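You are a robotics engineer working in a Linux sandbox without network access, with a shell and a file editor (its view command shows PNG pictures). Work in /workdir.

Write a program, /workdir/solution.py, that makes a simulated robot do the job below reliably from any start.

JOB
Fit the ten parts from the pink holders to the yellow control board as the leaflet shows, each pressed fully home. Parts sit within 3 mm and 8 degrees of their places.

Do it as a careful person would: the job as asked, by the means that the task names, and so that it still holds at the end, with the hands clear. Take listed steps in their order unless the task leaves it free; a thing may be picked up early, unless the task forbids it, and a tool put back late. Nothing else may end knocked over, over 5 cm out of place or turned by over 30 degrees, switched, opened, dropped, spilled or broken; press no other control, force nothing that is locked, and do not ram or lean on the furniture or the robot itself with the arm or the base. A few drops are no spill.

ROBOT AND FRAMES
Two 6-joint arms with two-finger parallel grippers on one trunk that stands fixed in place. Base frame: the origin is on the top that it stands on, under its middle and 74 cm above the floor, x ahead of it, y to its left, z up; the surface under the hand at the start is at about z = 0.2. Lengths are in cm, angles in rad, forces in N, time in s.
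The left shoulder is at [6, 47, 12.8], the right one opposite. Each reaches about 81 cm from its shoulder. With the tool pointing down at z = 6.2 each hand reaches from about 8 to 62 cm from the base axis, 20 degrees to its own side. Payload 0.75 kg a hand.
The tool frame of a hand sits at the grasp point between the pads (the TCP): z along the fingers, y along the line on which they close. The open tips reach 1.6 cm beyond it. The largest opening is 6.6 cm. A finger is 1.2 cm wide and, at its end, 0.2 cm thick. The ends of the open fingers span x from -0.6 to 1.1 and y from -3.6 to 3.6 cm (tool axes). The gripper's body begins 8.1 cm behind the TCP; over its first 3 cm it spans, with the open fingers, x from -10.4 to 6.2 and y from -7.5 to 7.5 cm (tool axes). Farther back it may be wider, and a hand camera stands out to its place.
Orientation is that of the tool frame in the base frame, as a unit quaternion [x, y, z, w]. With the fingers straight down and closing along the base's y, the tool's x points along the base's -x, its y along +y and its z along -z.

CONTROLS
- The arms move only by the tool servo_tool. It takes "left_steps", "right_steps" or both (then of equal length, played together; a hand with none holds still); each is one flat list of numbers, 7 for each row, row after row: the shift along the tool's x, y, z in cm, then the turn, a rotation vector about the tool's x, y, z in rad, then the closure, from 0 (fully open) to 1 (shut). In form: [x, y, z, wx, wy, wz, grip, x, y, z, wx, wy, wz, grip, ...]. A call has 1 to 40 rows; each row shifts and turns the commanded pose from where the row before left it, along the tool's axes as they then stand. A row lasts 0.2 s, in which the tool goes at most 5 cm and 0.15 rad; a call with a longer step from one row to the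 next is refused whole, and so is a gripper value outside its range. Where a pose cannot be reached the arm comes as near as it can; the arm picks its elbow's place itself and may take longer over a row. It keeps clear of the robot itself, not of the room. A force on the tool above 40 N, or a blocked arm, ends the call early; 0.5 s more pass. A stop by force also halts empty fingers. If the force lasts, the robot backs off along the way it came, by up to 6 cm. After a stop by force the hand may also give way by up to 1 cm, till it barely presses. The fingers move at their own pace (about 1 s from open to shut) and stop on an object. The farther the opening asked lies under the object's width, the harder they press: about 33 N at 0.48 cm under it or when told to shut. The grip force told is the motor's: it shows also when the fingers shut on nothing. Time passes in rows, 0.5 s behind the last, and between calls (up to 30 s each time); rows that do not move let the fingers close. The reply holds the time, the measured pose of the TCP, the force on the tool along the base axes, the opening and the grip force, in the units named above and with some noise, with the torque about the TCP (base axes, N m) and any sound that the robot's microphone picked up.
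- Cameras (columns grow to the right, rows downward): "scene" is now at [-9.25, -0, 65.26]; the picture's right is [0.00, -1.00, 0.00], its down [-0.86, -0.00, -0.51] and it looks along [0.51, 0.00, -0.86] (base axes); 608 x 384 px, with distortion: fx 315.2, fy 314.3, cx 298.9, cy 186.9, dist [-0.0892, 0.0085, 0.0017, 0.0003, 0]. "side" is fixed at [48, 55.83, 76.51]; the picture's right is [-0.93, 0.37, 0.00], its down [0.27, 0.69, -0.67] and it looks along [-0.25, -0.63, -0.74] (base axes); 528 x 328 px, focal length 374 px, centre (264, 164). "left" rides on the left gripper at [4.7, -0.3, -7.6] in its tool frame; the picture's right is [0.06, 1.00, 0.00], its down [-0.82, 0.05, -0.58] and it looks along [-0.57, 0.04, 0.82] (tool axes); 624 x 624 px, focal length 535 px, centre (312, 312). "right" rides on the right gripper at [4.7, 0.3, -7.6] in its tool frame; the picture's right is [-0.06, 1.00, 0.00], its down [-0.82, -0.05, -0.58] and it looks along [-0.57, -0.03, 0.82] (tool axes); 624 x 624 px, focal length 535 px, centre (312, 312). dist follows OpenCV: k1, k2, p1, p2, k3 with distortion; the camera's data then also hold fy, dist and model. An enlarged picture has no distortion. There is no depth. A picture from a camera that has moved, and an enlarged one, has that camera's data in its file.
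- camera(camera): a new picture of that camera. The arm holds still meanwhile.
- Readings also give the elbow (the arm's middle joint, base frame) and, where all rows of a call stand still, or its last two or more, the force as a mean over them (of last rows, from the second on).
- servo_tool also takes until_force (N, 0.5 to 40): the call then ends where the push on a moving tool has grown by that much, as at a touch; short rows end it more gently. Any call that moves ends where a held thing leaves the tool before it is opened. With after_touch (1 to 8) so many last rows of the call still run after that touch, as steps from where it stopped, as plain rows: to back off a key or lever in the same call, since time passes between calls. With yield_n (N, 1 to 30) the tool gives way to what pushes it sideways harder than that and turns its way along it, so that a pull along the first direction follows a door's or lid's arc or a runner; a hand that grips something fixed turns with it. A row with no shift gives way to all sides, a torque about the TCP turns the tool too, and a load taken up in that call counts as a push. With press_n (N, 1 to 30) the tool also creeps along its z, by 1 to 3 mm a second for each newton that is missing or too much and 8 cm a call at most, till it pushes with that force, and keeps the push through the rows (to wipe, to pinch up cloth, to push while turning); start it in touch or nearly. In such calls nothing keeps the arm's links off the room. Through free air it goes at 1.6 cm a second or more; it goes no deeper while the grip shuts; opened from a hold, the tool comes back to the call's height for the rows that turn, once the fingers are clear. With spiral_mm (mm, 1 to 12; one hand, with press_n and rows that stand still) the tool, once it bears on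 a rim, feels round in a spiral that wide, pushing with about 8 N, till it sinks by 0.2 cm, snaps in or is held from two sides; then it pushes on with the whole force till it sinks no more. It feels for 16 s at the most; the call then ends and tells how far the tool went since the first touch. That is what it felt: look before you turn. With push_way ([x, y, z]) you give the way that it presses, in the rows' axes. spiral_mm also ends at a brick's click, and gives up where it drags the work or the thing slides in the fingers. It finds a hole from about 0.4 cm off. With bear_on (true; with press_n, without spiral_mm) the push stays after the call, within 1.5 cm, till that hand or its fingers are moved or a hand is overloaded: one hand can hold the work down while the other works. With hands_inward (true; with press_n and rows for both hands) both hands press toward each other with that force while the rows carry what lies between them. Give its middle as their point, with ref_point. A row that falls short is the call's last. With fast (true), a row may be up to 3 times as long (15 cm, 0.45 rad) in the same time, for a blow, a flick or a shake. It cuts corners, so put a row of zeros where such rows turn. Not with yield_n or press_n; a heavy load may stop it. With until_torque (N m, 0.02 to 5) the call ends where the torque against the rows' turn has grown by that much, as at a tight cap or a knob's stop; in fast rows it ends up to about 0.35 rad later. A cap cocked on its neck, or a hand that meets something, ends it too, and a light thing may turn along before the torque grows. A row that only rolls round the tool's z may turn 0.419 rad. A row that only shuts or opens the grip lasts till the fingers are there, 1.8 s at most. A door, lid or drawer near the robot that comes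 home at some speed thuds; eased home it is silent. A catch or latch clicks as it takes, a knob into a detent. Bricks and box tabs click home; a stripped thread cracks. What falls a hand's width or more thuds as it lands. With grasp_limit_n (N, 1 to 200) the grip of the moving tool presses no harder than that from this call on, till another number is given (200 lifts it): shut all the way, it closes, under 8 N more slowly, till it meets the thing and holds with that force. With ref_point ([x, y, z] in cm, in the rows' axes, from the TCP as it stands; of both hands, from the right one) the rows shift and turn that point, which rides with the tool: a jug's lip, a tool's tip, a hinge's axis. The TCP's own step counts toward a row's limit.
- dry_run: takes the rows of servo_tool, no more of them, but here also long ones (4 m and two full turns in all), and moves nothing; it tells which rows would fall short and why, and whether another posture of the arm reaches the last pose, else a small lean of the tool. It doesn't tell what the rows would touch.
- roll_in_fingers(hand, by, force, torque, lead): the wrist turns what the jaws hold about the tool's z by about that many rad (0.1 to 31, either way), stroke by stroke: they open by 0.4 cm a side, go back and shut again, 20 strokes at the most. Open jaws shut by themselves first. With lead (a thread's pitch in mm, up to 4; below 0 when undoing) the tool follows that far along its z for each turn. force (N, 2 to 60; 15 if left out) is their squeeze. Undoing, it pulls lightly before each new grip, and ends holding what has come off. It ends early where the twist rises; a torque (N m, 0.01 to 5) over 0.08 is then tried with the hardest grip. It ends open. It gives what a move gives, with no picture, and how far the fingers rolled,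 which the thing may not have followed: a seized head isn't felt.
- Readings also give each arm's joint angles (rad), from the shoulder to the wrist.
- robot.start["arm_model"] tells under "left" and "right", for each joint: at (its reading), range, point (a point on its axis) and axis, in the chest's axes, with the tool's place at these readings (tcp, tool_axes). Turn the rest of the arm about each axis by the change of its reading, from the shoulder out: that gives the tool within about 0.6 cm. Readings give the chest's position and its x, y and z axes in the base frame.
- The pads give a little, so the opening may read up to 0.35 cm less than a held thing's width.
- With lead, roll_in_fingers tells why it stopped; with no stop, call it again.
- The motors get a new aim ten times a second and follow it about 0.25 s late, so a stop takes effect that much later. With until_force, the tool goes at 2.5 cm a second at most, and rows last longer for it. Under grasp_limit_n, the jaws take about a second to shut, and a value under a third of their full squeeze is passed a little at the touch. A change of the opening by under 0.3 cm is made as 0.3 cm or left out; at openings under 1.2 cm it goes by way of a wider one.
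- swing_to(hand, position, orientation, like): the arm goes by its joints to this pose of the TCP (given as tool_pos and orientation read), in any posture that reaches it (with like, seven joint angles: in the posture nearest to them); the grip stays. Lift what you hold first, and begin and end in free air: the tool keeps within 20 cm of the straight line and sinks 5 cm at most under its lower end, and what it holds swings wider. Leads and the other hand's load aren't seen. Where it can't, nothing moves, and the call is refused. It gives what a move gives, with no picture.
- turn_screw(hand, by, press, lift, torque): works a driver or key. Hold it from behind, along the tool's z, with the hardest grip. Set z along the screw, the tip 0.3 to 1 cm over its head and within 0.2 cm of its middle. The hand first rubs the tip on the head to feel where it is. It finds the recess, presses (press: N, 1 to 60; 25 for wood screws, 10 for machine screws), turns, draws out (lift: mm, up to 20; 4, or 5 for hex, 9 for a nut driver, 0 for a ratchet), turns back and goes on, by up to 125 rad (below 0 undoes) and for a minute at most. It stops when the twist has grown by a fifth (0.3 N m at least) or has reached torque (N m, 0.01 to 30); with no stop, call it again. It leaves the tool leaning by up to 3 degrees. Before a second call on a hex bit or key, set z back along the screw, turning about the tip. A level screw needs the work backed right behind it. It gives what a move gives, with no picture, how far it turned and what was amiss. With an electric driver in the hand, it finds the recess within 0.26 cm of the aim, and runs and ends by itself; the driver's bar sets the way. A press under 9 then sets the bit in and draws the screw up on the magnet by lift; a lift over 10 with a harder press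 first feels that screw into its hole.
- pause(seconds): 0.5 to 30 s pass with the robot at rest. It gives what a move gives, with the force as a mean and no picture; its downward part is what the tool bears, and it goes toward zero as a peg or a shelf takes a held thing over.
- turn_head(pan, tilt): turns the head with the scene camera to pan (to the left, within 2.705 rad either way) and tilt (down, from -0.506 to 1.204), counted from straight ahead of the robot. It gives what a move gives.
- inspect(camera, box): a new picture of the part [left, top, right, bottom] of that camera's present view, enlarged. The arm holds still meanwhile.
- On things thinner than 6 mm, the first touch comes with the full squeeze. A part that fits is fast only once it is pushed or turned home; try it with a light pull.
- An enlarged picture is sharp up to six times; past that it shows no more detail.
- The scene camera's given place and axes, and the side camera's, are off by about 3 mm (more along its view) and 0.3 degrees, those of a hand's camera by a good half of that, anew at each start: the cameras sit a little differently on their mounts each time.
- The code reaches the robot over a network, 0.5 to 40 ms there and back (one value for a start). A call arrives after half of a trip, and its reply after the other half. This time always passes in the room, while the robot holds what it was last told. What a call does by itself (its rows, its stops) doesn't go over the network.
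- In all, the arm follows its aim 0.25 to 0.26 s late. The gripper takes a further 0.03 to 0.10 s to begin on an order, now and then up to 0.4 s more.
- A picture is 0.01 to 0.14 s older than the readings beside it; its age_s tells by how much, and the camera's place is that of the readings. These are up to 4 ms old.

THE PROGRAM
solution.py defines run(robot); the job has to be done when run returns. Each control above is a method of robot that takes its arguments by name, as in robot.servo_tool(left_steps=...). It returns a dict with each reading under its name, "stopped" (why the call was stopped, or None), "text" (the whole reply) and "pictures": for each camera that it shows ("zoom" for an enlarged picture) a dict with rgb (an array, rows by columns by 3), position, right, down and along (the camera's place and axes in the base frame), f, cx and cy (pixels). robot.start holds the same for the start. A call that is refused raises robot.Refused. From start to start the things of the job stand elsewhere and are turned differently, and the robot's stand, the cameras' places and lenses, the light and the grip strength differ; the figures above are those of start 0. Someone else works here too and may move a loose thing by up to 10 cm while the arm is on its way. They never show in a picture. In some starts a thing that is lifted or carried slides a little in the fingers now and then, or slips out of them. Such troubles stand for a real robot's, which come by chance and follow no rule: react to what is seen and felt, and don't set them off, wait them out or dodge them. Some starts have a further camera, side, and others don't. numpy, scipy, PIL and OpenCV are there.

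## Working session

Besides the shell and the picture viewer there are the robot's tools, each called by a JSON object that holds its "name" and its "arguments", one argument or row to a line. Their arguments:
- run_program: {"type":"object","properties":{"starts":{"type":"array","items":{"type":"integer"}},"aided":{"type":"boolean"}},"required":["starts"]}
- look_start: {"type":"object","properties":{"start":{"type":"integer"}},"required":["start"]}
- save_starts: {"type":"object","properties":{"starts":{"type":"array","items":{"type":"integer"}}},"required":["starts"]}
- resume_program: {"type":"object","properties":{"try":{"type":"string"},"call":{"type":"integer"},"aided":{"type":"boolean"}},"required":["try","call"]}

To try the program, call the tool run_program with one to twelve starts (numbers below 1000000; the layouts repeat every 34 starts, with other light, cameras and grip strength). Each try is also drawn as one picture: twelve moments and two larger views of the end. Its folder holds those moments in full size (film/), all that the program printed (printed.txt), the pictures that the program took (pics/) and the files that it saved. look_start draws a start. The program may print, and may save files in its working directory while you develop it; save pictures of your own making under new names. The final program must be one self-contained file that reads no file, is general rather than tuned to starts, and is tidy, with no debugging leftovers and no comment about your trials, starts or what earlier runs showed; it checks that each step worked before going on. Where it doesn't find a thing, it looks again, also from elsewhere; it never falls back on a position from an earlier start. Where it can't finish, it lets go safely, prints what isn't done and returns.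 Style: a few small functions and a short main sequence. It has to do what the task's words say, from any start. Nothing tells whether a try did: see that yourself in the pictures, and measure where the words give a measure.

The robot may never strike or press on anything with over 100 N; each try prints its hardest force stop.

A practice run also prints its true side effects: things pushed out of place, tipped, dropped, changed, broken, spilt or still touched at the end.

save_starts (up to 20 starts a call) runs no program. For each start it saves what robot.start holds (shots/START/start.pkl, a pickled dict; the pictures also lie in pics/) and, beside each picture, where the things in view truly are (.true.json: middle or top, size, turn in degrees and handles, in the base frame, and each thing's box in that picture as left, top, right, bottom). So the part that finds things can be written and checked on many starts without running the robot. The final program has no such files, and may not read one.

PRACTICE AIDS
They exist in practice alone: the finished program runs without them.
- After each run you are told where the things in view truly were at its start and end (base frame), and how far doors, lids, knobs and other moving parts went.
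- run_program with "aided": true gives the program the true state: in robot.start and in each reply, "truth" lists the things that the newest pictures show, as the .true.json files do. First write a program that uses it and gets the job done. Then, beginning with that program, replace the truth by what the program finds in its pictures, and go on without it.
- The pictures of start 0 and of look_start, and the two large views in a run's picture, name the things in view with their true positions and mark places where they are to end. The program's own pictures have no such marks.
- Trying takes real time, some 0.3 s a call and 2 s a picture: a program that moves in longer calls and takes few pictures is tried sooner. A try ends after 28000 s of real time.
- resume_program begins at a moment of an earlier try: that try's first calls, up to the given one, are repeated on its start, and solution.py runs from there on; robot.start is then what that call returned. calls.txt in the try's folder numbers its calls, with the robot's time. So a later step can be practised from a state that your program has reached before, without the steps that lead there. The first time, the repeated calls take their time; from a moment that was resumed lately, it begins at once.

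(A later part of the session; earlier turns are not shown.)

```bash
cd /workdir && cat src/40_vision.py src/50_arm.py
```

```text
# ---------------------------------------------------------------- fitting shapes to pictures

def camera_pose(picture):
    axes = Rotation.from_matrix(np.array([picture["right"], picture["down"], picture["along"]]).T)
    return frame(axes.as_matrix(), picture["position"])


def grid(xs, ys):
    return np.dstack(np.meshgrid(xs, ys))


class View:
    """An undistorted picture, the camera's pose, and the (shape, pose) pairs that may hide things in it."""

    def __init__(self, picture, pose, gain=1.0, blockers=()):
        self.image = cv2.GaussianBlur(picture["rgb"] * np.float32(gain), (0, 0), 0.7)
        self.f, self.centre = picture["f"], np.array([picture["cx"], picture["cy"]]) - 0.5
        self.size = np.array(self.image.shape[1::-1])
        self.picture, self.pose, self.eye, self.blockers = picture, pose, pose[:3, 3], list(blockers)

    def pixels(self, points):
        local = (points - self.eye) @ self.pose[:3, :3]
        return local[..., :2] / np.maximum(local[..., 2:], 0.1) * self.f + self.centre

    def rays(self, pixels):
        flat = (pixels - self.centre) / self.f
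        return unit(np.concatenate([flat, np.ones_like(flat[..., :1])], -1)) @ self.pose[:3, :3].T

    def colours(self, pixels, blur=0.0):
        image = cv2.GaussianBlur(self.image, (0, 0), blur) if blur > 0.6 else self.image
        return cv2.remap(image, pixels.astype("f4"), None, cv2.INTER_LINEAR, borderMode=cv2.BORDER_REPLICATE)

    def cast(self, shape, T, rays):
        return shape.cast(apply(inv(T), self.eye), rays @ T[:3, :3])

    def inside(self, pixels):
        return ((pixels > 2) & (pixels < self.size - 3)).all(-1)

    def shows(self, points):
        seen = self.inside(self.pixels(points))
        for shape, T in self.blockers:
            sight = points[seen] - self.eye
            seen[seen] = self.cast(shape, T, unit(sight))[0] > norm(sight, axis=1) - 0.1
        return seen

    def scale(self, point):
        """Pixels per cm at a point."""
        return self.f / max(1.0, (point - self.eye) @ self.pose[:3, 2])


def likeness(colours, paint):
    """From 0 to 1: how well colours agree with a paint. The more vivid the paint, the less its shading counts."""
    pale = (0.25 + 0.75 * paint.min(-1) / paint.max(-1))[..., None]
    paint = paint * np.clip(colours.sum(-1, keepdims=True) / paint.sum(-1, keepdims=True), pale, pale**-0.3)
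    hue = ((unit(colours + 25) - unit(paint + 25)) ** 2).sum(-1)
    light = np.abs(np.log((colours.sum(-1) + 40) / (paint.sum(-1) + 40)) + 0.1)
    return np.exp(-hue / 0.13**2 / 2 - (np.maximum(light - 0.35, 0) / 0.3) ** 2 / 2)


def visible_edges(shape, T, view):
    points, steps, sides, paint1, paint2 = shape.edges(apply(inv(T), view.eye), view.inside(view.pixels(apply(T, shape.points))))
    seen = view.shows(apply(T, points))
    return points[seen], steps[seen], sides[seen], paint1[seen], paint2[seen]


def match(edges, T, view, reach):
    """For each edge sample the best picture edge across it: its pixel, the normal, a weight, the sample's length."""
    points, steps, sides, paint1, paint2 = edges
    pixels = view.pixels(apply(T, points))
    along = view.pixels(apply(T, points + steps)) - pixels
    normals = unit(along[:, ::-1] * [1, -1])
    normals *= np.sign(((view.pixels(apply(T, points + 0.01 * sides)) - pixels) * normals).sum(1))[:, None]
    offsets = np.arange(-reach - 3, reach + 4.0)
    profile = view.colours(pixels[:, None] + offsets[:, None] * normals[:, None])
    slope = (profile[:, 4:-2] - profile[:, 2:-4]) / 2
    open1, open2 = np.isnan(paint1[:, :1]), np.isnan(paint2[:, :1])
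    paint1, paint2 = np.where(open1, paint2, paint1)[:, None], np.where(open2, paint1, paint2)[:, None]
    like1, like2 = likeness(profile[:, 1:-5], paint1), likeness(profile[:, 5:-1], paint2)
    agree = np.where(open1, 1 - 0.7 * like1, 0.15 + 0.85 * like1) * np.where(open2, 1 - 0.7 * like2, 0.15 + 0.85 * like2)
    strength = np.where((paint1 != paint2).any(2), np.maximum((slope * unit(paint2 - paint1)).sum(2), 0), norm(slope, axis=2))
    peak = (strength[:, 1:-1] > strength[:, :-2]) & (strength[:, 1:-1] >= strength[:, 2:])
    score = peak * (strength / (strength + 4) * agree)[:, 1:-1] * np.exp(-(offsets[4:-4] / reach) ** 2)
    rows, best = np.arange(len(points)), score.argmax(1)
    a, b, c = strength[rows, best], strength[rows, best + 1], strength[rows, best + 2]
    offset = offsets[best + 4] + np.clip((a - c) / (2 * (a - 2 * b + c) - 1e-6), -0.5, 0.5)
    return pixels + offset[:, None] * normals, normals, score[rows, best], norm(along, axis=1)


def fit(shape, T, views, spread, reaches=(8, 5, 3, 3), prior=None, axes=np.eye(3)):
    """Moves a shape till its edges lie on those in the pictures.

    spread says how far it may stray from the prior pose, along and about the given axes."""
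    prior, axes = T if prior is None else prior, np.kron(np.eye(2), axes)
    stiffness = axes * 8 / np.array(spread) ** 2 @ axes.T
    for reach in reaches:
        seen = [(view, visible_edges(shape, T, view)) for view in views]
        matches = [(view, edges[0], *match(edges, T, view, reach)[:3]) for view, edges in seen if len(edges[0]) >= 10]
        for _ in range(3):
            matrix, vector = stiffness, stiffness @ difference(prior, T)
            for view, samples, targets, normals, weights in matches:
                points = apply(T, samples)
                local = (points - view.eye) @ view.pose[:3, :3]
                error = ((targets - view.pixels(points)) * normals).sum(1)
                pull = np.c_[normals, -(normals * local[:, :2]).sum(1) / local[:, 2]] * view.f / local[:, 2:] @ view.pose[:3, :3].T
                J = np.c_[pull, np.cross(points - T[:3, 3], pull)]
                weighted = J.T * weights / (1 + (error / (reach / 3)) ** 2)
                matrix, vector = matrix + weighted @ J, vector + weighted @ error
            step = np.linalg.solve(matrix, vector)
            T = frame(rot(*step[3:]) @ T[:3, :3], T[:3, 3] + step[:3])
    return T


def balanced_share(normals, lengths, shares):
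    """The share of the edges that is found, which is high only if they are found running all ways."""
    found, shown = [np.linalg.det(normals.T * (lengths * share) @ normals) for share in (shares, 1)]
    return np.sqrt(max(found, 0) / (shown + 1e-6))


def agreement(shape, T, view):
    """The share of the edges that the picture bears out in the right colours, and their length in view, in cm."""
    edges = visible_edges(shape, T, view)
    if len(edges[0]) < 10:
        return 0.0, 0.0
    targets, normals, weights, lengths = match(edges, T, view, 4)
    scale = view.scale(T[:3, 3])
    error = ((targets - view.pixels(apply(T, edges[0]))) * normals).sum(1) / max(1, scale / 35)
    return balanced_share(normals, lengths, weights * np.exp(-error**2 / 2)), lengths.sum() / scale


def quality(shape, T, view):
    """The share of the edges that the picture shows in any colour: over 0.5 where the pose is right, else under 0.4."""
    points, steps = visible_edges(shape, T, view)[:2]
    if len(points) < 10:
        return 0.0
    pixels, pitch = view.pixels(apply(T, points)), max(1, view.scale(T[:3, 3]) / 30)
    along = view.pixels(apply(T, points + steps)) - pixels
    normals = unit(along[:, ::-1] * [1, -1])
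    window = grid(np.arange(-1, 2), np.arange(-2, 3)).reshape(-1, 2) * pitch @ np.stack([unit(along), normals], 1)
    light = np.log(view.colours(pixels[:, None] + window, pitch / 2) + 20).reshape(-1, 5, 3, 3)
    across = (((light[:, 2:] - light[:, :-2]).mean(2) / 2) ** 2).mean(2)
    aslant = (((light[:, 1:-1, 2] - light[:, 1:-1, 0]) / 2) ** 2).mean(2)
    return balanced_share(normals, norm(along, axis=1), (across / (across + 8 * aslant + 0.02**2)).max(1))


def gradients(image):
    """The products of the brightness's slopes along x and y at each pixel: xx, yy and xy."""
    light = np.log(image + 20)
    gx, gy = cv2.Sobel(light, -1, 1, 0) / 8, cv2.Sobel(light, -1, 0, 1) / 8
    return (gx * gx).mean(2), (gy * gy).mean(2), (gx * gy).mean(2)


class Patch:
    """Maps of the edge directions and paints around a place in a view, for trying many poses quickly."""
    SCALE = 16

    def __init__(self, part, view, place, radius):
        self.part, self.view, self.radius = part, view, radius
        self.zoom = self.SCALE / view.scale(place)
        half = int((radius + 3.6) * self.SCALE)
        self.width, self.origin = 2 * half + 1, view.pixels(place) - half / self.zoom
        pixels = grid(np.arange(self.width), np.arange(self.width)) / self.zoom + self.origin
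        image = view.colours(pixels, 0.4 / self.zoom)
        coarse = view.rays(pixels[::3, ::3]).reshape(-1, 3) * (norm(place - view.eye) - 0.4) + view.eye
        seen = view.shows(coarse).reshape(pixels[::3, ::3].shape[:2]).astype("f4")
        seen = cv2.resize(seen, image.shape[:2])
        xx, yy, xy = gradients(image)
        angle, strength = np.arctan2(2 * xy, xx - yy) / 2, (xx + yy) / (xx + yy + 0.022**2)
        edges = np.array([cv2.GaussianBlur(cv2.dilate(strength * np.cos(angle - k * PI / 8) ** 8, np.ones((3, 3))), (0, 0), 0.8)
                          for k in range(8)])
        self.edges = (edges - 0.5 * edges.mean(0) - 0.25) * seen
        self.paints = np.array([(2 * likeness(image, paint) * novelty(image, self.SCALE) - 1) * seen
                                for paint in part.shape.paint], "f4")

    def cells(self, points):
        return (self.view.pixels(points) - self.origin) * self.zoom

    def score(self, T, shifts=np.zeros((1, 2), int)):
        shape, stride = self.part.shape, [1, self.width]
        points, steps = shape.edges(apply(inv(T), self.view.eye))[:2]
        cells = self.cells(apply(T, points))
        along = self.cells(apply(T, points + steps)) - cells
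        bins = np.round(np.arctan2(along[:, 1], along[:, 0]) / PI * 8 + 4).astype(int) % 8
        low, high = cells.min(0).astype(int), cells.max(0)
        area = grid(np.arange(low[0], high[0], 3), np.arange(low[1], high[1], 3)).reshape(-1, 2).astype(int)
        hit = self.view.cast(shape, T, self.view.rays(area / self.zoom + self.origin))[1]
        edge = self.edges.take((bins * self.width**2 + cells.round().astype(int) @ stride)[:, None] + shifts @ stride, mode="clip")
        paint = self.paints.take((hit * self.width**2 + area @ stride)[hit >= 0, None] + shifts @ stride, mode="clip")
        return norm(along, axis=1) @ edge / self.SCALE + paint.sum(0) * (3 / self.SCALE) ** 2

    def slide(self, T, normal):
        """The best place for the part within the plane with this normal, and its score."""
        steps = np.arange(-self.radius * self.SCALE, self.radius * self.SCALE + 1, 2 if self.radius > 0.7 else 1).astype(int)
        shifts = grid(steps, steps).reshape(-1, 2)
        scores = self.score(T, shifts)
        ray = self.view.rays(self.view.pixels(T[:3, 3]) + shifts[scores.argmax()] / self.zoom)
        return scores.max(), frame(T[:3, :3], self.view.eye + ray * ((T[:3, 3] - self.view.eye) @ normal) / (ray @ normal))

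    def evidence(self, T):
        """How much speaks for a pose, roughly in cm of edge."""
        share, length = agreement(self.part.shape, T, self.view)
        return length * (1.2 * (share - 0.15) + 0.6 * (quality(self.part.shape, T, self.view) - 0.45)) + 0.5 * self.score(T)[0]


def novelty(image, scale):
    """From 0 to 1: how much each pixel stands out from the background around it."""
    small = cv2.resize(np.clip(image, 0, 255).astype("u1"), None, fx=4 / scale, fy=4 / scale, interpolation=cv2.INTER_AREA)
    background = cv2.resize(cv2.medianBlur(small, 29), image.shape[1::-1]).astype("f4")
    return 1 - np.exp(-(np.log((image + 20) / (background + 20)) ** 2).mean(2) / 0.08**2)


def resting(part, R, place, floor):
    lowest = (part.shape.corners @ R.T)[:, 2].min() + part.sunk * (R[2, 2] > 0.9)
    return frame(R, [*(place - R @ part.middle)[:2], floor - lowest])


def floors(world, eye, place):
    """The heights of the surfaces on which a thing that is seen toward a place may rest."""
    return [MAT] + [floor for floor in (HOLDER_HEIGHT, BOARD_HEIGHT) if world.distance(np.array(
        [[*on_ray(eye, place, floor + z)[:2], floor - 0.08] for z in (0.5, 1.1, 1.7)])).min() < 0]


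def search(part, view, place, world, ups):
    """The poses in which the part may lie toward a place, as (evidence, quality, pose), best first."""
    found, body = [], part.shape.corners[part.shape.corners[:, 2] > 0.3]
    for floor in floors(world, view.eye, place):
        spot, peaks = on_ray(view.eye, place, floor + 1), []
        patch = Patch(part, view, spot, 1.8)
        for up in ups:
            yaws = [0.0] if part.round and not any(up[:2]) else np.arange(30) * PI / 15
            ring = [patch.slide(resting(part, rot(z=yaw) @ raising(up), spot, floor), UP) for yaw in yaws]
            peaks += [ring[i] for i in range(len(ring)) if ring[i][0] >= max(ring[i - 1][0], ring[(i + 1) % len(ring)][0])]
        for _, T in sorted(peaks, key=lambda peak: -peak[0])[:10]:
            T = fit(part.shape, T, [view], (0.6, 0.6, 0.25, 0.3, 0.3, 0.4), (12, 8, 5, 3, 3) if ups is ASKEW else (8, 5, 3, 3))
            buried = max(0, -0.2 - world.distance(apply(T, body)).min())
            found.append((patch.evidence(T) - 6 * buried, quality(part.shape, T, view), T))
    return sorted(found, key=lambda entry: -entry[0])


def follow(part, T, view, spread, axes=np.eye(3)):
    """Finds a part again near a pose; returns the new pose and the patch of the view around it."""
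    patch = Patch(part, view, apply(T, part.middle), max(0.4, 2 * spread[0]))
    return fit(part.shape, patch.slide(T, view.pose[:3, 2])[1], [view], spread, prior=T, axes=axes), patch


def fit_board(view, T, slack):
    """The board's pose in a view that may be aimed wrongly by `slack` pixels, and the share of its edges found."""
    if slack > 12:
        pixels = grid(*(np.arange(-slack, size + slack, 6) for size in view.size))
        rays = view.rays(pixels.reshape(-1, 2))
        expected = (view.cast(BOARD, T, rays)[1] == 0).reshape(pixels.shape[:2]).astype("f4") * 2 - 1
        seen = view.shows(view.eye + 12 * rays).reshape(expected.shape)
        yellow = (likeness(view.colours(pixels), BOARD.paint[0]) * 2 - 1) * seen
        margin = slack // 6
        scores = cv2.matchTemplate(expected, yellow[margin:-margin, margin:-margin].astype("f4"), cv2.TM_CCORR)
        across, down = (margin - np.array(cv2.minMaxLoc(scores)[3])) * 6 / view.f
        T = view.pose @ turn(-down, across) @ inv(view.pose) @ T
    spread = np.array([1, 1, 1, 0.05, 0.05, 0.05]) * min(1, slack / 40)
    T = fit(BOARD, T, [view], spread, (20, 14, 9, 5, 3, 3) if slack > 12 else (12, 7, 4, 3))
    return T, agreement(BOARD, T, view)[0]


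def white_balance(view, T):
    """The gains that give the tops of the white sockets their nominal colour."""
    points = apply(T, [[x, y, z] for x, middle, z in ((-5.2, -4, 1), (-3.95, -4, 1), (3.88, -5.8, 1.1), (4.52, -5.8, 1.1))
                       for y in middle + np.arange(-2, 2.1, 0.25)])
    points = points[view.shows(points)]
    return PAINT["white"] / np.median(view.colours(view.pixels(points)[None])[0], axis=0) if len(points) > 10 else np.ones(3)


# ---------------------------------------------------------------- one arm

SAG = np.array([0, -12, 0, 0, 0, 0]) * 1e-3
SLACK = np.array([3, 9, 4, 2.5, 1.5, 5]) * 1e-3
STILL = np.array([0.5, 0.6, 1, 2, 2, 4]) * 1e-3
STIFFNESS = np.array([240, 240, 240, 60, 60, 30]) * 100.0
PARKED = {"left": frame(DOWN, (24, 36, 20)), "right": frame(DOWN, (30, -36, 20))}


class Arm:
    """Works in true poses: it makes up for the joints' zero errors, their sag and their friction."""

    def __init__(self, cell, side):
        self.cell, self.side = cell, side
        self.offset, self.base, self.fix, self.bias = np.zeros(6), np.zeros(3), np.eye(4), SAG
        self.aim = self.joints()
        self.given_mount = self.mount = inv(self.pose()) @ camera_pose(cell.robot.start["pictures"][side])
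        self.grip, self.gain, self.held, self.misses = 0.0, np.ones(3), None, []

    @property
    def other(self):
        return self.cell.arms["left" if self.side == "right" else "right"]

    @property
    def gap(self):
        return self.cell.reply[self.side + "_finger_gap"]

    @property
    def hand(self):
        return hand_shape(round(self.gap, 1))

    def joints(self):
        reply = self.cell.reply
        R = Rotation.from_quat(reply[self.side + "_orientation"]).as_matrix()
        return backward(self.side, frame(R, reply[self.side + "_tool_pos"])) + self.offset

    def pose(self, q=None):
        return self.fix @ shift(*self.base) @ forward(self.side, self.joints() if q is None else q)

    def solve(self, T):
        return backward(self.side, inv(self.fix @ shift(*self.base)) @ T)

    def leeway(self, T):
        return leeway(self.side, self.solve(T) - self.offset)

    def play(self, aims, rest=1, **options):
        """Sends the joints through these aims."""
        rows = []
        for aim in aims:
            for count in itertools.count(1):
                poses = [forward(self.side, self.aim + (aim - self.aim) * k / count) for k in range(count + 1)]
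                steps = [inv(a) @ b for a, b in zip(poses, poses[1:])]
                if all(norm(step[:3, 3]) < 3.5 and np.trace(step) > 2 + 2 * np.cos(0.14) for step in steps):
                    break
            rows += [[*step[:3, 3], *rotvec(step), self.grip] for step in steps]
            self.aim = aim
        rows += [[0] * 6 + [self.grip]] * rest
        for first in range(0, len(rows), 40):
            numbers = [float(number) for row in rows[first:first + 40] for number in row]
            self.cell.reply = self.cell.robot.servo_tool(**{self.side + "_steps": numbers}, **options)
            dbg.moved(self) #DBG
            if self.cell.reply["stopped"]:
                self.aim = self.joints() - self.offset
                return False
        return True

    def open(self, gap):
        self.grip = float(np.clip(1 - gap / OPENING, 0, 1))
        self.play([])

    def glide(self, goal, pace=1.0, learn=True):
        """Goes straight to a pose, `pace` cm a row. Learns from where it comes to rest, unless it touches."""
        start, target = self.pose(), self.solve(goal)
        way, change = difference(goal, start), target - self.joints()
        count = int(max(norm(way[:3]) / pace, norm(way[3:]) / 0.1)) + 1
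        moving, lead = np.abs(change) > STILL, self.bias + SLACK * np.sign(change) - self.offset
        done = self.play([np.where(moving, self.solve(between(start, goal, (k + 1) / count)) + lead, self.aim)
                          for k in range(count)])
        if done and learn:
            self.bias = self.bias + 0.5 * moving * np.clip(target - self.joints(), -0.015, 0.015)
        return done

    def settle(self, goal, tolerance, pace=1.0):
        """Glides to a pose and corrects what is left, a few times at most."""
        for attempt in range(4):
            moved, error = self.glide(goal, pace), norm(difference(goal, self.pose())[:3])
            if not moved or (attempt > 1 and error > 0.6):
                raise Setback(f"the {self.side} arm met something")
            if error < tolerance * (1 + attempt / 4):
                break

    def dive(self, drop, force, point):
        """Lowers a point of the tool by `drop`, and then loads the joints' springs with a force straight down."""
        J = jacobian(self.side, self.joints(), point)
        low, load = self.aim - drop * inv(J)[:, 2], -force * J[2] / STIFFNESS
        self.play([(self.aim + low) / 2, low, low + load / 2, low + load], rest=5)

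    def push(self, force, point, rows=3, rest=1):
        """Sets the joints' springs so that a point of the tool presses straight down with this force."""
        q = self.joints()
        goal = q - self.offset + self.bias - force * jacobian(self.side, q, point)[2] / STIFFNESS
        return self.play(np.linspace(self.aim, goal, rows + 1)[1:], rest)

    def press(self, forces, point):
        """Bears down harder and harder till something snaps home, and eases off again. Tells whether it snapped."""
        for force in forces:
            going = self.push(force, point)
            snapped = "snap" in self.cell.reply["text"]
            dbg.say("push", force, self.cell.reply[self.side + "_contact_force"], apply(self.pose(), point), snapped) #DBG
            if snapped or not going:
                break
        if going:
            self.push(force, point, 1)
            dbg.say("push", force, self.cell.reply[self.side + "_contact_force"], apply(self.pose(), point)) #DBG
        self.push(0, point, rest=3)
        return snapped

    def room(self, T, hand):
        """The least gap between the hand at this pose and the table, the things on it and the other hand."""
        gaps = [apply(T, hand.corners)[:, 2].min() - MAT, clearance(hand, T, self.cell.world)]
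        relative = inv(self.other.pose()) @ T
        return min(gaps + [clearance(hand, relative, self.other.hand)] * bool(norm(relative[:3, 3]) < 40))

    def detours(self, goal):
        """Lists of poses by way of which the hand might go to the goal, simplest first."""
        side = np.sign(SHOULDERS[self.side][1])
        ends = [[[], [shift(z=max(2, 14 - T[2, 3])) @ T], [T @ shift(z=-8)], [shift(y=9 * side) @ T]] for T in (self.pose(), goal)]
        ways = [first + middle + last for middle in ([], [frame(DOWN, (24, 16 * side, 18))], [PARKED[self.side]])
                for first in ends[0] for last in ends[1]]
        return sorted(ways, key=len)

    def travel(self, goal):
        """Goes by the joints to a pose in free air, by a detour where the direct way is not clear."""
        needed = min(3.0 if self.held else 1.5, self.room(self.pose(), self.hand) - 0.3, max(0, self.room(goal, self.hand)) - 0.3)
        best = (min(needed, 0.5) - 1e-6, None)
        for stops in self.detours(goal):
            path = [self.joints()] + [self.solve(T) for T in stops + [goal]]
            samples = np.vstack([np.linspace(a, b, 3 + int(np.abs(b - a) @ [20, 20, 15, 8, 8, 4]))[1:]
                                 for a, b in zip(path, path[1:])])
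            if min(leeway(self.side, q - self.offset) for q in samples) < min(-0.05, leeway(self.side, self.aim) - 0.02):
                continue
            rooms = list(itertools.takewhile(lambda room: room > best[0], (self.room(self.pose(q), self.hand) for q in samples)))
            best = (min(rooms), path) if len(rooms) == len(samples) else best
            if best[1] and best[0] >= needed:
                break
        if best[1] is None:
            raise Setback(f"no clear way for the {self.side} arm")
        arrived = self.play([q - self.offset + self.bias for q in best[1][1:]], rest=2)
        if not arrived or np.abs(self.joints() - best[1][-1]).max() > 0.07:
            dbg.say("OFF", (self.joints() - best[1][-1]) * 1e3) #DBG
            self.aim = self.joints() - self.offset + SAG * arrived
            raise Setback(f"the {self.side} arm was held up")

    @property
    def parked(self):
        return norm(difference(self.pose(), PARKED[self.side])[:3]) < 4

    def park(self):
        """Goes out of the way, and there sets the commanded pose outright, as a knock may have shifted it."""
        self.fix = np.eye(4)
        if not self.parked:
            self.travel(PARKED[self.side])
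            T = forward(self.side, self.aim)
            self.cell.reply = self.cell.robot.swing_to(
                hand=self.side, position=T[:3, 3].tolist(), orientation=Rotation.from_matrix(T[:3, :3]).as_quat().tolist(),
                like=list(self.cell.reply[self.side + "_joint angles"]))
            dbg.moved(self) #DBG

    def view(self, target=None, zoom=1.0):
        """A picture of the hand camera, enlarged about a point."""
        robot, picture = self.cell.robot, self.cell.robot.start["pictures"][self.side]
        if zoom > 1:
            local = apply(inv(self.pose() @ self.mount), target)
            reply = robot.inspect(camera=self.side, box=zoom_box(picture, local, zoom))
        else:
            reply = robot.camera(camera=self.side)
        view = self.posed(next(iter(reply["pictures"].values())))
        dbg.shot(view, view.picture, reply, self) #DBG
        return view

    def posed(self, picture):
        q = backward(self.side, camera_pose(picture) @ inv(self.given_mount)) + self.offset
        blockers = [(hand_shape(round(self.gap, 1), False), self.pose(q)), (self.other.hand, self.other.pose())]
        view = View(picture, self.pose(q) @ self.mount, self.gain, blockers)
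        view.joints, view.tool = q, self.pose(q)
        return view

    def board_view(self, hiding, target=None, zoom=1.0):
        """A view of the board, by which the arm also corrects its idea of where it is."""
        view, cell = self.view(target, zoom), self.cell
        view.blockers += cell.on_board() + hiding
        board, share = fit_board(view, cell.board, 12)
        dbg.state['share'] = share; old = view #DBG
        if share > 0.15:
            self.fix = cell.board @ inv(board) @ self.fix
        view = self.posed(view.picture)
        dbg.shot(view, view.picture, dict(truth=old.truth), self) #DBG
        view.blockers += cell.on_board() + [(BOARD, cell.board)]
        return view

    def viewpoint(self, target, heading, slant, distance):
        """The tool pose from which the hand camera looks at a point, with this heading and slant from the vertical."""
        R = rot(z=heading) @ DOWN @ rot(y=0.61 - slant)
        return frame(R, target - R @ (self.mount[:3, 3] + distance * self.mount[:3, 2]))

    def look(self, target, heading, slant=0.6, distance=17.0, drawback=lambda eye: 0.0):
        """Brings the camera as near to the wanted viewpoint as it can get, counting each eye point's drawback too."""
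        options = []
        for swing, tilt, back in itertools.product(np.arange(-8, 8) * PI / 8, (0.1, 0.35, 0.6, 0.85, 1.05), (0, 5, 10)):
            T = self.viewpoint(target, (heading or 0.0) + swing, tilt, distance + back)
            if self.leeway(T) > 0.03:
                options.append((abs(swing) * (heading is not None) + 1.5 * abs(tilt - slant) + 0.12 * back
                                + drawback((T @ self.mount)[:3, 3]), T))
        for _, T in sorted(options, key=lambda option: option[0]):
            if self.room(T, self.hand) > 2:
                return self.travel(T)
        raise Setback(f"the {self.side} hand cannot look there")

    def calibrate(self):
        """Finds the joints' zero errors from views of the board."""
        board, sign, sights, gains = self.cell.board, np.sign(SHOULDERS[self.side][1]), [], []
        for heading, slant, distance, y in ((0, 0.6, 26, 0), (-1.5, 0.8, 22, -2), (-1.2, 0.35, 20, 4), (-2.8, 0.6, 19, 3),
                                            (1.5, 0.6, 19, 3), (0.2, 0.85, 18, 5), (0, 0.45, 17, -3)):
            self.look(apply(board, [0, sign * y, 0]), sign * heading, slant, distance)
            view = self.view()
            T, share = fit_board(view, board, 96 if len(sights) < 3 else 48)
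            dbg.draw("calibrate", view, [(BOARD, T)], share, difference(T, board)) #DBG
            if share > 0.25:
                gains.append(white_balance(view, T) * self.gain)
                self.gain = np.median(gains, axis=0)
                sights.append((view.joints - self.offset, board @ inv(T) @ view.pose))
                self.adjust(sights)
        self.park()
        if len(sights) < 4:
            raise Setback(f"the {self.side} camera did not make out the board")

    def adjust(self, sights):
        """Fits the zero errors, the base and the camera mount to pairs of joint readings and true camera poses."""
        def misfit(values):
            self.offset, self.base = values[:6], values[6:9]
            self.mount = self.given_mount @ frame(rot(*values[12:]), values[9:12])
            errors = [difference(self.pose(q + self.offset) @ self.mount @ shift(z=12), seen @ shift(z=12)) for q, seen in sights]
            return np.r_[np.ravel(errors / np.repeat([0.1, 0.004], 3)), values / np.repeat([0.05, 0.05, 0.25, 0.15, 0.003], 3)]
        residue = misfit(least_squares(misfit, np.zeros(15), loss="soft_l1", f_scale=2, x_scale="jac").x)
        dbg.say("adjust", self.offset * 1e3, self.base, difference(self.mount, self.given_mount)[:3], np.abs(residue[:-15]).reshape(-1, 6).max(0)) #DBG


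def zoom_box(picture, local, zoom):
    """The box of a camera's picture that is enlarged about a point, given in the camera's axes."""
    flat, size = local[:2] / local[2], np.array(picture["rgb"].shape[1::-1])
    k1, k2 = picture.get("dist", (0, 0))[:2]
    pixel = flat * (1 + k1 * (flat @ flat) + k2 * (flat @ flat) ** 2) * picture["f"] + [picture["cx"], picture["cy"]]
    corner = np.clip(pixel - size / zoom / 2, 0, size - size / zoom)
    return [int(value) for value in (*corner, *(corner + size / zoom))]
```

```bash
cd /workdir && cat src/60_cell.py src/70_plans.py
```

```text
# ---------------------------------------------------------------- the table as the cameras see it

MAP_SCALE = 6
MAP = grid(np.arange(5, 64, 1 / MAP_SCALE), np.arange(-50, 46, 1 / MAP_SCALE))
Sighting = collections.namedtuple("Sighting", "evidence quality pose part place")


class Chart:
    """The table as from above, at one height, pieced together from views that share an eye."""

    def __init__(self, views, height):
        self.eye, self.height = views[0].eye, height
        points = np.dstack([MAP, np.full(MAP.shape[:2], height)])
        self.image = np.zeros(points.shape, "f4")
        for view in views:
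            pixels = view.pixels(points)
            self.image[view.inside(pixels)] = view.colours(pixels)[view.inside(pixels)]

    def cover(self, solids):
        """The cells in which nothing appears, or one of these solids other than the bare board and holders."""
        mask = (self.image.sum(2) == 0).astype("u1")
        for paint, corners, _ in sorted(solids, key=lambda solid: solid[1][:, 2].max()):
            bare = paint in ("pink", "yellow")
            corners = corners[corners[:, 2] > corners[:, 2].max() - 0.1] if bare else corners
            hull = cv2.convexHull(((on_ray(self.eye, corners, self.height)[:, :2] - MAP[0, 0]) * MAP_SCALE).round().astype("i4"))
            cv2.fillConvexPoly(mask, hull, int(not bare))
            cv2.polylines(mask, [hull], True, 1)
        return cv2.dilate(mask, np.ones((3, 3)))

    def outlines(self, mask, least):
        """The outlines, in cm, of a mask's regions that are larger than `least`."""
        contours = cv2.findContours(mask.astype("u1"), cv2.RETR_EXTERNAL, cv2.CHAIN_APPROX_SIMPLE)[0]
        return [(MAP[0, 0] + contour[:, 0] / MAP_SCALE).astype("f4") for contour in contours
                if cv2.contourArea(contour) > least * MAP_SCALE**2]

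    def foreground(self, solids):
        """How surely each cell shows a small thing that is none of the solids.

        Such a thing's colour goes on far in no direction, and its edges run all ways."""
        light, free = np.log(self.image + 20), 1 - self.cover(solids).astype("f4")
        contrast = np.inf
        for angle in np.arange(16) * PI / 8:
            steps = [np.round(reach * MAP_SCALE * np.array([np.sin(angle), np.cos(angle)])).astype(int) for reach in (3, 5.5)]
            far = [((np.roll(light * free[..., None], step, (0, 1)) - light) ** 2).mean(2) for step in steps]
            contrast = np.minimum(contrast, np.maximum(*far))
        odd = (1 - np.exp(-contrast / 0.1**2)) * free
        xx, yy, xy = gradients(self.image)
        weight = cv2.dilate(odd, np.ones((3, 3))) * cv2.erode(free, np.ones((3, 3))) / (xx + yy + 0.03**2)
        xx, yy, xy = [cv2.GaussianBlur(moment * weight, (0, 0), 1.1 * MAP_SCALE) for moment in (xx, yy, xy)]
        return odd * np.minimum(1, (xx * yy - xy * xy) / 0.15**2)

    def candidates(self, part, foreground, count):
        """The places of things, those with most of the part's colour first."""
        like = np.max([likeness(self.image, paint) for paint in part.shape.paint[:2 if part.name == "display" else 1]], axis=0)
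        score = cv2.GaussianBlur(foreground * (like + 0.1), (0, 0), 0.9 * MAP_SCALE)
        peaks = (score == cv2.dilate(score, np.ones((3 * MAP_SCALE + 1,) * 2))) & (score > max(0.02, score.max() / 2 / count))
        return [np.array([*place, self.height]) for place in MAP[peaks][np.argsort(-score[peaks])[:count]]]


def find_holders(views):
    chart, solids = Chart(views, HOLDER_HEIGHT), []
    red, green, blue = chart.image.transpose(2, 0, 1)
    for outline in chart.outlines((red > 1.17 * green) & (blue > 0.85 * green) & (red < 1.7 * green) & (red > 90), 80):
        centre, size, angle = cv2.minAreaRect(outline)
        T = frame(rot(z=np.radians(angle) + PI / 2 * (size[1] > size[0])), [centre[0] + 0.3, centre[1], MAT])
        view = min(views, key=lambda view: norm(view.pixels(T[:3, 3]) - view.size / 2))
        T = fit(HOLDER, T, [view], (1, 1, 0.02, 0.003, 0.003, 0.1), (12, 8, 5, 3))
        dbg.say("holder", T[:3, 3], np.degrees(rotvec(T)[2]), size) #DBG
        solids += placed(HOLDER.solids, T)
    return solids


def find_leaflets(views, board):
    """Wedges that lean back from the long edges, behind the board, at which paper meets the darker mats."""
    light = Chart(views, MAT).image.min(2)
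    before = np.roll(cv2.dilate(light, np.ones((1, 11))), 7, axis=1)
    step = np.clip(np.roll(cv2.blur(light, (3, 1)), -3, axis=1) - before, 0, 40) - 14
    step = np.where(before > 0, step, 0) - 50 * (np.abs(MAP[..., 0] - board[0, 3] - 21) > 8).astype("f4")
    solids = []
    for _ in range(2):
        options = []
        for slope in np.arange(-0.16, 0.17, 0.02):
            sheared = cv2.remap(step, ((MAP - MAP[0, 0] + MAP[..., ::-1] * [slope, 0]) * MAP_SCALE).astype("f4"), None, cv2.INTER_LINEAR)
            sums = cv2.blur(np.pad(sheared, ((18 * MAP_SCALE,) * 2, (0, 0))), (1, 42 * MAP_SCALE), borderType=cv2.BORDER_CONSTANT)
            _, best, _, cell = cv2.minMaxLoc(sums)
            options.append((best, slope, *MAP[0, 0] + np.array(cell) / MAP_SCALE - [0, 18]))
        best, slope, x, middle = max(options)
        dbg.say("leaflet", best, x + slope * middle, middle, np.degrees(slope)) #DBG
        if best > 2:
            solids.append(("paper", np.array([[x + slope * y + back, y, z] for y in (middle - 21.7, middle + 21.7)
                                              for back, z in ((0, 0), (12, 27), (21, 0))]), 0.0))
            step[np.abs(MAP[..., 1] - middle) < 22] = -14
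    return solids


def find_bystanders(views):
    """Prisms round the things on the green mat, which belong to another job."""
    chart = Chart(views, 0.8)
    red, green, blue = chart.image.transpose(2, 0, 1)
    bare = (green > 1.35 * red) & (green > 1.1 * blue)
    inside = np.zeros(bare.shape, "u1")
    for outline in chart.outlines(bare, 150):
        cv2.fillConvexPoly(inside, cv2.convexHull(((outline - MAP[0, 0]) * MAP_SCALE).astype("i4")), 1)
    things = cv2.morphologyEx(cv2.erode(inside, np.ones((7, 7))) & ~bare, cv2.MORPH_OPEN, np.ones((5, 5)))
    return [("paper", np.array([[*corner, z] for corner in cv2.boxPoints(cv2.minAreaRect(outline)) for z in (0, 2.4)]), 0.0)
            for outline in chart.outlines(things, 1.5)]


class Cell:
    """The robot and what is known of the table."""

    def __init__(self, robot, parts):
        self.robot, self.reply, self.parts = robot, robot.start, parts
        self.board, self.correction, self.gain = None, np.eye(4), np.ones(3)
        self.scenery, self.bystanders, self.loose, self.fitted = [], [], {}, []
        self.sightings, self.mistakes, self.setbacks = [], [], 0
        self.arms = {side: Arm(self, side) for side in SHOULDERS}
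        self.rebuild()

    def rebuild(self):
        """Gathers all that is in the way."""
        self.fixed = ROBOT_BULK + self.scenery + (placed(BOARD_BULK, self.board) if self.board is not None else [])
        for part in self.fitted:
            self.fixed += placed(part.bulk, self.board @ part.seat)
        loose = [solid for part, T in self.loose.items() for solid in placed(part.bulk, T)]
        self.world = Shape(self.fixed + self.bystanders + loose, 0.7)

    def on_board(self):
        return [(part.shape, self.board @ part.seat) for part in self.fitted]

    def view(self, target, zoom):
        local = apply(inv(self.correction @ camera_pose(self.overview)), target)
        reply = self.robot.inspect(camera="scene", box=zoom_box(self.overview, local, zoom))
        picture = reply["pictures"]["zoom"]
        view = View(picture, self.correction @ camera_pose(picture), self.gain)
        dbg.shot(view, picture, reply, None) #DBG
        return view

    def photograph(self):
        """Views of the whole table, with both arms out of the way."""
        for arm in self.arms.values():
            arm.park()
        return [self.view(np.array([x, y, 0]), 2.3) for x in (18, 44) for y in (-24, 20)]

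    def find_board(self):
        self.reply = self.robot.turn_head(pan=0.0, tilt=1.0)
        self.overview = self.robot.camera(camera="scene")["pictures"]["scene"]
        chart = Chart(self.photograph(), BOARD_HEIGHT)
        yellow = (chart.image[..., :2].min(2) > 2 * chart.image[..., 2] + 15).astype("f4")
        column, row = cv2.minMaxLoc(cv2.blur(yellow, (14 * MAP_SCALE, 22 * MAP_SCALE)))[3]
        T = shift(*MAP[row, column], BOARD_HEIGHT)
        for _ in range(2):
            view = self.view(T[:3, 3], 4)
            T, share = fit_board(view, T, 48)
            self.gain = self.gain * white_balance(view, T)
        dbg.draw("board", view, [(BOARD, T)], share, self.gain, T[:3, 3]) #DBG
        if share < 0.25:
            raise Setback("the control board is not to be seen")
        self.board = frame(rot(z=rotvec(T)[2]), on_ray(view.eye, T[:3, 3], BOARD_HEIGHT))
        self.correction = self.board @ inv(T) @ self.correction
        self.survey()

    def survey(self):
        """Takes new pictures of the table, and seeks more widely for the parts that it is not sure of at first."""
        views = self.photograph()
        self.scenery, self.bystanders, self.loose = find_holders(views) + find_leaflets(views, self.board), [], {}
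        chart, hands = Chart(views, 1.2), [solid for arm in self.arms.values() for solid in placed(arm.hand.solids, arm.pose())]
        fresh = []
        for count, least in ((3, 0.62), (8, 0.42)):
            self.rebuild()
            foreground = chart.foreground(self.world.solids + hands)
            fresh += [self.sight(part, place, fresh) for part in self.parts if part not in self.fitted and part not in self.loose
                      for place in chart.candidates(part, foreground, count)]
            self.loose = self.explain(fresh, least)
        hidden = [seen._replace(evidence=min(seen.evidence, 4)) for seen in self.sightings
                  if seen.quality > 0.55 and seen.part not in self.fitted and not any(new is seen for new in fresh)]
        self.sightings = sorted(fresh + hidden, key=lambda seen: -seen.evidence)
        self.loose = self.explain(self.sightings, 0.42)
        self.bystanders = [solid for solid in find_bystanders(views) if all(
            norm(solid[1].mean(0) - apply(T, part.middle)) > 2.5 for part, T in self.loose.items())]
        self.rebuild()
        dbg.stock(self, chart) #DBG

    def explain(self, sightings, least):
        """Puts each thing down as the part that explains it best; returns those parts' poses."""
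        poses = {}
        for seen in sorted(sightings, key=lambda seen: -seen.evidence):
            place = apply(seen.pose, seen.part.middle)
            if (seen.evidence > 2 and seen.quality > least and seen.part not in poses and not self.mistaken(seen.part, place)
                    and all(norm(place - apply(T, other.middle)) > 1.5 for other, T in poses.items())):
                poses[seen.part] = seen.pose
        return poses

    def sight(self, part, place, fresh):
        """How the part would lie if it were the thing at this place; known already where nothing has moved."""
        for seen in fresh + self.sightings:
            if seen.part is part and norm(seen.place - place) < 0.3:
                return seen
        view = self.view(place, 6)
        view.blockers = [(self.world, np.eye(4))]
        seen = Sighting(*search(part, view, place, self.world, part.rests)[0], part, place)
        dbg.draw("sighting " + part.name, view, [(part.shape, seen.pose)], seen.evidence, seen.quality, place, dbg.error(view, part, seen.pose)) #DBG
        return seen

    def forget(self, place):
        self.sightings = [seen for seen in self.sightings if norm((apply(seen.pose, seen.part.middle) - place)[:2]) > 2]

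    def mistaken(self, part, place):
        """Whether a closer look has shown that the part is not at this place."""
        return any(other is part and norm((place - spot)[:2]) < 1.2 for other, spot in self.mistakes)

    def nearest_arm(self, place):
        return min(self.arms.values(), key=lambda arm: norm(place - SHOULDERS[arm.side]))


# ---------------------------------------------------------------- choosing grasps and poses

Grasp = collections.namedtuple("Grasp", "cost tool width opening")
Meeting = collections.namedtuple("Meeting", "cost grasp pose")
BY_THE_TABLE = 8.0


def grasps(part, toward, limit):
    """Ways to pinch the part, cheapest first, with the tool at most `limit` off a direction in the part's frame."""
    half, found = part.body / 2, []
    sides = [(spin[:3, 0], part.body[0]) for spin in part.spins] if part.round else [
        (sign * axis, width) for axis, width in zip(np.eye(3)[:2], part.body) for sign in (1, -1)]
    for closing, width in sides + [(sign * UP, 2 * (part.body[2] - part.middle[2])) for sign in (1, -1)]:
        if abs(closing @ toward) > np.sin(min(limit, 0.7)):
            continue
        centre = part.middle if closing[2] else half[2] * UP
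        face, unsteady = face_points(part, closing), 2.5 * abs(closing[2]) + 0.12 * (part.body[:2].max() / width - 1)
        straight = unit(toward - closing * (closing @ toward))
        for tilt in np.arange(-4, 5) * 0.2:
            approach = rot(*closing * tilt) @ straight
            off = np.arccos(np.clip(approach @ toward, -1, 1))
            if off > limit:
                continue
            R = np.c_[np.cross(closing, approach), closing, approach]
            deep, wide = [np.min(half / (np.abs(R[:, k]) + 1e-6)) for k in (2, 0)]
            for depth, aside in itertools.product({min(deep - short, 2 - deep) for short in (0.1, 0.22, 0.35, 0.55, 0.8, 1.2)}, (0, -0.45, 0.45)):
                across, behind = np.abs(face @ R[:, 0] - aside * wide), depth - face @ approach
                area = 0.01 * np.count_nonzero((behind > 0) & (across < 0.6 + 0.3 * behind)) * (1 + part.round)
                cost = unsteady + 1.2 * off + 1.5 * max(0, 1.2 - area) + 0.2 * (deep - depth) + abs(aside)
                tool = frame(R, centre + (depth - TIP) * approach + (aside * wide - 0.25) * R[:, 0])
                found += [Grasp(cost + extra, tool, width, round(min(width + spare, OPENING), 1))
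                          for spare, extra in ((1.4, 0), (0.7, 0.5)) if area > 0.3]
    return sorted(found, key=lambda grasp: grasp.cost)


def face_points(part, closing):
    """Points, a millimetre apart and counted from its middle, of the face on which a pad can bear."""
    first = np.array([1.0, 0, 0]) if closing[2] else UP
    axes = np.array([first, np.cross(closing, first)])
    half = np.abs(axes) @ part.body / 2 - 0.08
    if part.round:
        half = np.array([half[0] * (0.7 if closing[2] else 1), 0.7 if closing[2] else 0.3])
    return grid(*(np.arange(0.05 - extent, extent, 0.1) for extent in half)).reshape(-1, 2) @ axes


def strain(arm, T, margin=0.0):
    """The cost of an awkward posture."""
    q = arm.solve(T) - arm.offset
    room = leeway(arm.side, q)
    return np.inf if room < 0.02 + margin else 4 * max(0, 0.15 - room) + 3 * max(0, 0.85 - q[2]) + 2 * max(0, 0.6 - q[4])


def tightness(gap, least, ample):
    """The cost of passing this close."""
    return np.inf if gap < least else 1.5 * max(0, ample - gap) / (ample - least)


def plan_insertion(arm, part, tool, width, margin=0.0):
    """The cost of seating the part with this grasp, and the seat, in the turn that suits best."""
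    best, slant = (np.inf, None), np.arccos(np.clip(-tool[2, 2], -1, 1))
    lever = norm(apply(tool, [0.25, 0, 1.0])[:2])
    for spin in part.spins if slant < 0.7 - margin else ():
        seat = arm.cell.board @ part.seat @ spin
        T = seat @ tool
        facing_out = unit(part.seat[:2, 3] + [0.01, 0]) @ -T[:2, 0]
        cost = 1.5 * slant + lever + strain(arm, T, margin) + strain(arm, shift(z=4) @ T, margin) + 0.2 * (1 + facing_out)
        if cost < best[0]:
            cost += tightness(clearance(hand_shape(round(width + 0.8, 1)), T, arm.cell.world), margin - 0.03, 0.45)
            best = (cost, seat) if cost < best[0] else best
    return best


def receiving_grasps(arm, part):
    """The grasps from above with which this arm can seat the part, cheapest first."""
    found, known = [], {}
    for grasp in grasps(part, -UP, 0.45):
        if norm(apply(grasp.tool, [0.25, 0, 1.0])[:2]) < 0.7:
            kind = tuple((grasp.tool[2] if len(part.spins) > 1 else grasp.tool.ravel()).round(2)) + (grasp.width,)
            if kind not in known:
                known[kind] = plan_insertion(arm, part, grasp.tool, grasp.width, 0.08)[0]
            found += [grasp._replace(cost=grasp.cost + known[kind])] * bool(known[kind] < np.inf)
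    return sorted(found, key=lambda grasp: grasp.cost)


def plan_meeting(giver, tool, width, offers, margin=0.0):
    """The taker's grasp and the part's pose for handing it over low above the free table, or None."""
    taker, hand, usable = giver.other, hand_shape(round(width, 1)), []
    for offer in offers:
        if len(usable) < 4 or offer.cost < sorted(grasp.cost for grasp in usable)[3]:
            gap = min(clearance(hand_shape(round(opening, 1)), inv(tool) @ offer.tool @ shift(z=-back), hand)
                      for opening, back in ((offer.width, 0), (offer.opening, 0), (offer.opening, 1.5), (offer.opening, 3.2), (offer.opening, 5)))
            usable += [offer._replace(cost=offer.cost + tightness(gap, 0.03, 0.4))] * bool(gap > 0.03 + 2 * margin)
    inward, options = -np.sign(SHOULDERS[giver.side][1]) * PI / 2, []
    for offer in sorted(usable, key=lambda grasp: grasp.cost)[:4]:
        for swing, slant, roll in itertools.product((-1, -0.6, 0, 0.6, 1), (0.45, 0.8, 1.15, 1.5), np.arange(12) * PI / 6):
            R = rot(z=inward + swing) @ rot(y=PI - slant) @ rot(z=roll) @ tool[:3, :3].T
            facing = R @ offer.tool[:3, 2]
            if facing[2] < 0.15 and facing[1] * inward < 0.1:
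                for x, z in ((15, 9), (17, 14), (22, 18)):
                    T = frame(R, (x, 0, z))
                    cost = offer.cost + 0.08 * z + strain(giver, T @ tool, margin) + strain(taker, T @ offer.tool, margin)
                    options += [Meeting(cost, offer, T)] * bool(cost < np.inf)
    for meeting in sorted(options, key=lambda option: option.cost)[:60]:
        poses = [(arm, meeting.pose @ grip @ shift(z=-back))
                 for arm, grip in ((giver, tool), (taker, meeting.grasp.tool)) for back in (0, 5)]
        if all(arm.leeway(T) > 0.03 + margin and apply(T, hand.corners)[:, 2].min() > 3
               and clearance(hand, T, arm.cell.world) > 2 for arm, T in poses):
            return meeting
    return None


def plan_pick(arm, part, T):
    """The best grasp of a loose part, or None; its cost counts the whole way to the socket."""
    floor = np.clip(apply(T, part.shape.corners)[:, 2].min(), MAT - 0.4, MAT)
    offers, options = None, []
    for grasp in grasps(part, T[:3, :3].T @ -UP, 0.85):
        if len(options) >= 80 or (options and grasp.cost > min(option.cost for option in options) + 2):
            break
        tool, hand = T @ grasp.tool, hand_shape(grasp.opening)
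        cost = grasp.cost + tightness(apply(tool, hand.corners)[:, 2].min() - floor, 0.04, 0.05)
        cost += cost < np.inf and strain(arm, tool) + strain(arm, tool @ shift(z=-5))
        if cost < np.inf:
            gap = min(clearance(hand, tool @ shift(z=-back), arm.cell.world) for back in (0, 1.5, 4))
            cost += tightness(gap, -0.1, 0.5) + 20 * max(0, 0.12 - gap)
            cost += 1.5 * sum(norm(difference(tool, missed) * [1, 1, 1, 3, 3, 3]) < 1.2 for missed in arm.misses)
        options += [grasp._replace(cost=cost)] * bool(cost < np.inf)
    best, tried = None, []
    for grasp in sorted(options, key=lambda option: option.cost):
        if (best and grasp.cost + 1 > best.cost) or len(tried) == 10:
            break
        if any(norm(difference(grasp.tool, other) * [1, 1, 1, 1.5, 1.5, 1.5]) < 0.4 for other in tried):
            continue
        tried.append(grasp.tool)
        rest = plan_insertion(arm, part, grasp.tool, grasp.width, 0.08)[0]
        if rest == np.inf:
            offers = receiving_grasps(arm.other, part) if offers is None else offers
            meeting = plan_meeting(arm, grasp.tool, grasp.width, offers, 0.06)
            rest = 1 + meeting.cost if meeting else np.inf
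        grasp = grasp._replace(cost=grasp.cost + min(rest, BY_THE_TABLE + layings(part, grasp.tool, grasp.width)[0][0]))
        best = grasp if best is None or grasp.cost < best.cost else best
    return best


def best_pick(cell, part, T):
    """The arm that had best take the part and its grasp; no grasp if neither can get at it."""
    plans = [(arm, grasp) for arm in cell.arms.values() if (grasp := plan_pick(arm, part, T))]
    dbg.say("plans", [(arm.side, round(float(grasp.cost), 1)) for arm, grasp in plans]) #DBG
    return min(plans, key=lambda plan: plan[1].cost, default=(cell.nearest_arm(T[:3, 3]), None))


def layings(part, tool, width):
    """Ways to set down the part from this grasp, cheapest first: cost, the part's direction that is up, its height.

    The part tips over onto the face that is lowest, which had better not be its top."""
    hand, found = hand_shape(round(min(width + 1.2, OPENING), 1)).corners, []
    spare = np.where(hand[:, 2] < 0, 1.0, 0.05)
    for lean in itertools.product((0, -0.25, 0.25, -0.5, 0.5, -0.7, 0.7), np.arange(-1.05, 1.1, 0.15)):
        up = tool[:3, :3] @ rot(*lean) @ -UP
        lowest = (part.shape.corners @ up).min()
        drop = max(0, lowest - (apply(tool, hand) @ up - spare).min())
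        face = np.abs(up / part.body).argmax()
        fall = np.arccos(min(1, norm(up[:2]) if part.round and face < 2 else abs(up[face])))
        awkward = 5 * np.clip(4 + 3 * np.abs(up / part.body)[:2].max() * part.body[2] / up[2], 0, 1) if up[2] < 0 else 0
        found.append((3 * drop + 1.5 * fall + awkward + 0.5 * norm(lean) + 0.5 * (face == 1), up, MAT + drop - lowest))
    return sorted(found, key=lambda laying: laying[0])


def plan_parking(arm, part, held):
    """The tool pose that sets the held part down on the free table where both arms reach it."""
    cell, hand, options = arm.cell, hand_shape(round(min(arm.gap + 1.2, OPENING), 1)), []
    spots = np.array([[x, y, 3.0] for x in (12, 15, 18, 21) for y in range(-16, 17, 4)])
    crowding = np.maximum(0, 5.5 - np.minimum(cell.world.distance(spots), cell.world.distance(spots - 2.5 * UP)))
    crowding += 0.08 * np.abs(spots[:, 1]) + 0.1 * np.abs(spots[:, 0] - 16)
    for cost, up, height in layings(part, inv(held), arm.gap)[:16]:
        for i, yaw in itertools.product(np.argsort(crowding)[:5], np.arange(12) * PI / 6):
            R = rot(z=yaw) @ raising(up)
            T = frame(R, [*(spots[i] - R @ part.middle)[:2], height]) @ inv(held)
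            options.append((cost + crowding[i] + sum(strain(arm, pose) for pose in (T, shift(z=4) @ T, T @ shift(z=-4))), T))
    for cost, T in sorted(options, key=lambda option: option[0]):
        if cost < np.inf and min(clearance(hand, T @ shift(z=-back), cell.world) for back in (0, 4)) > 1:
            return T
    raise Setback(f"no room to lay the {part.name} down")
```

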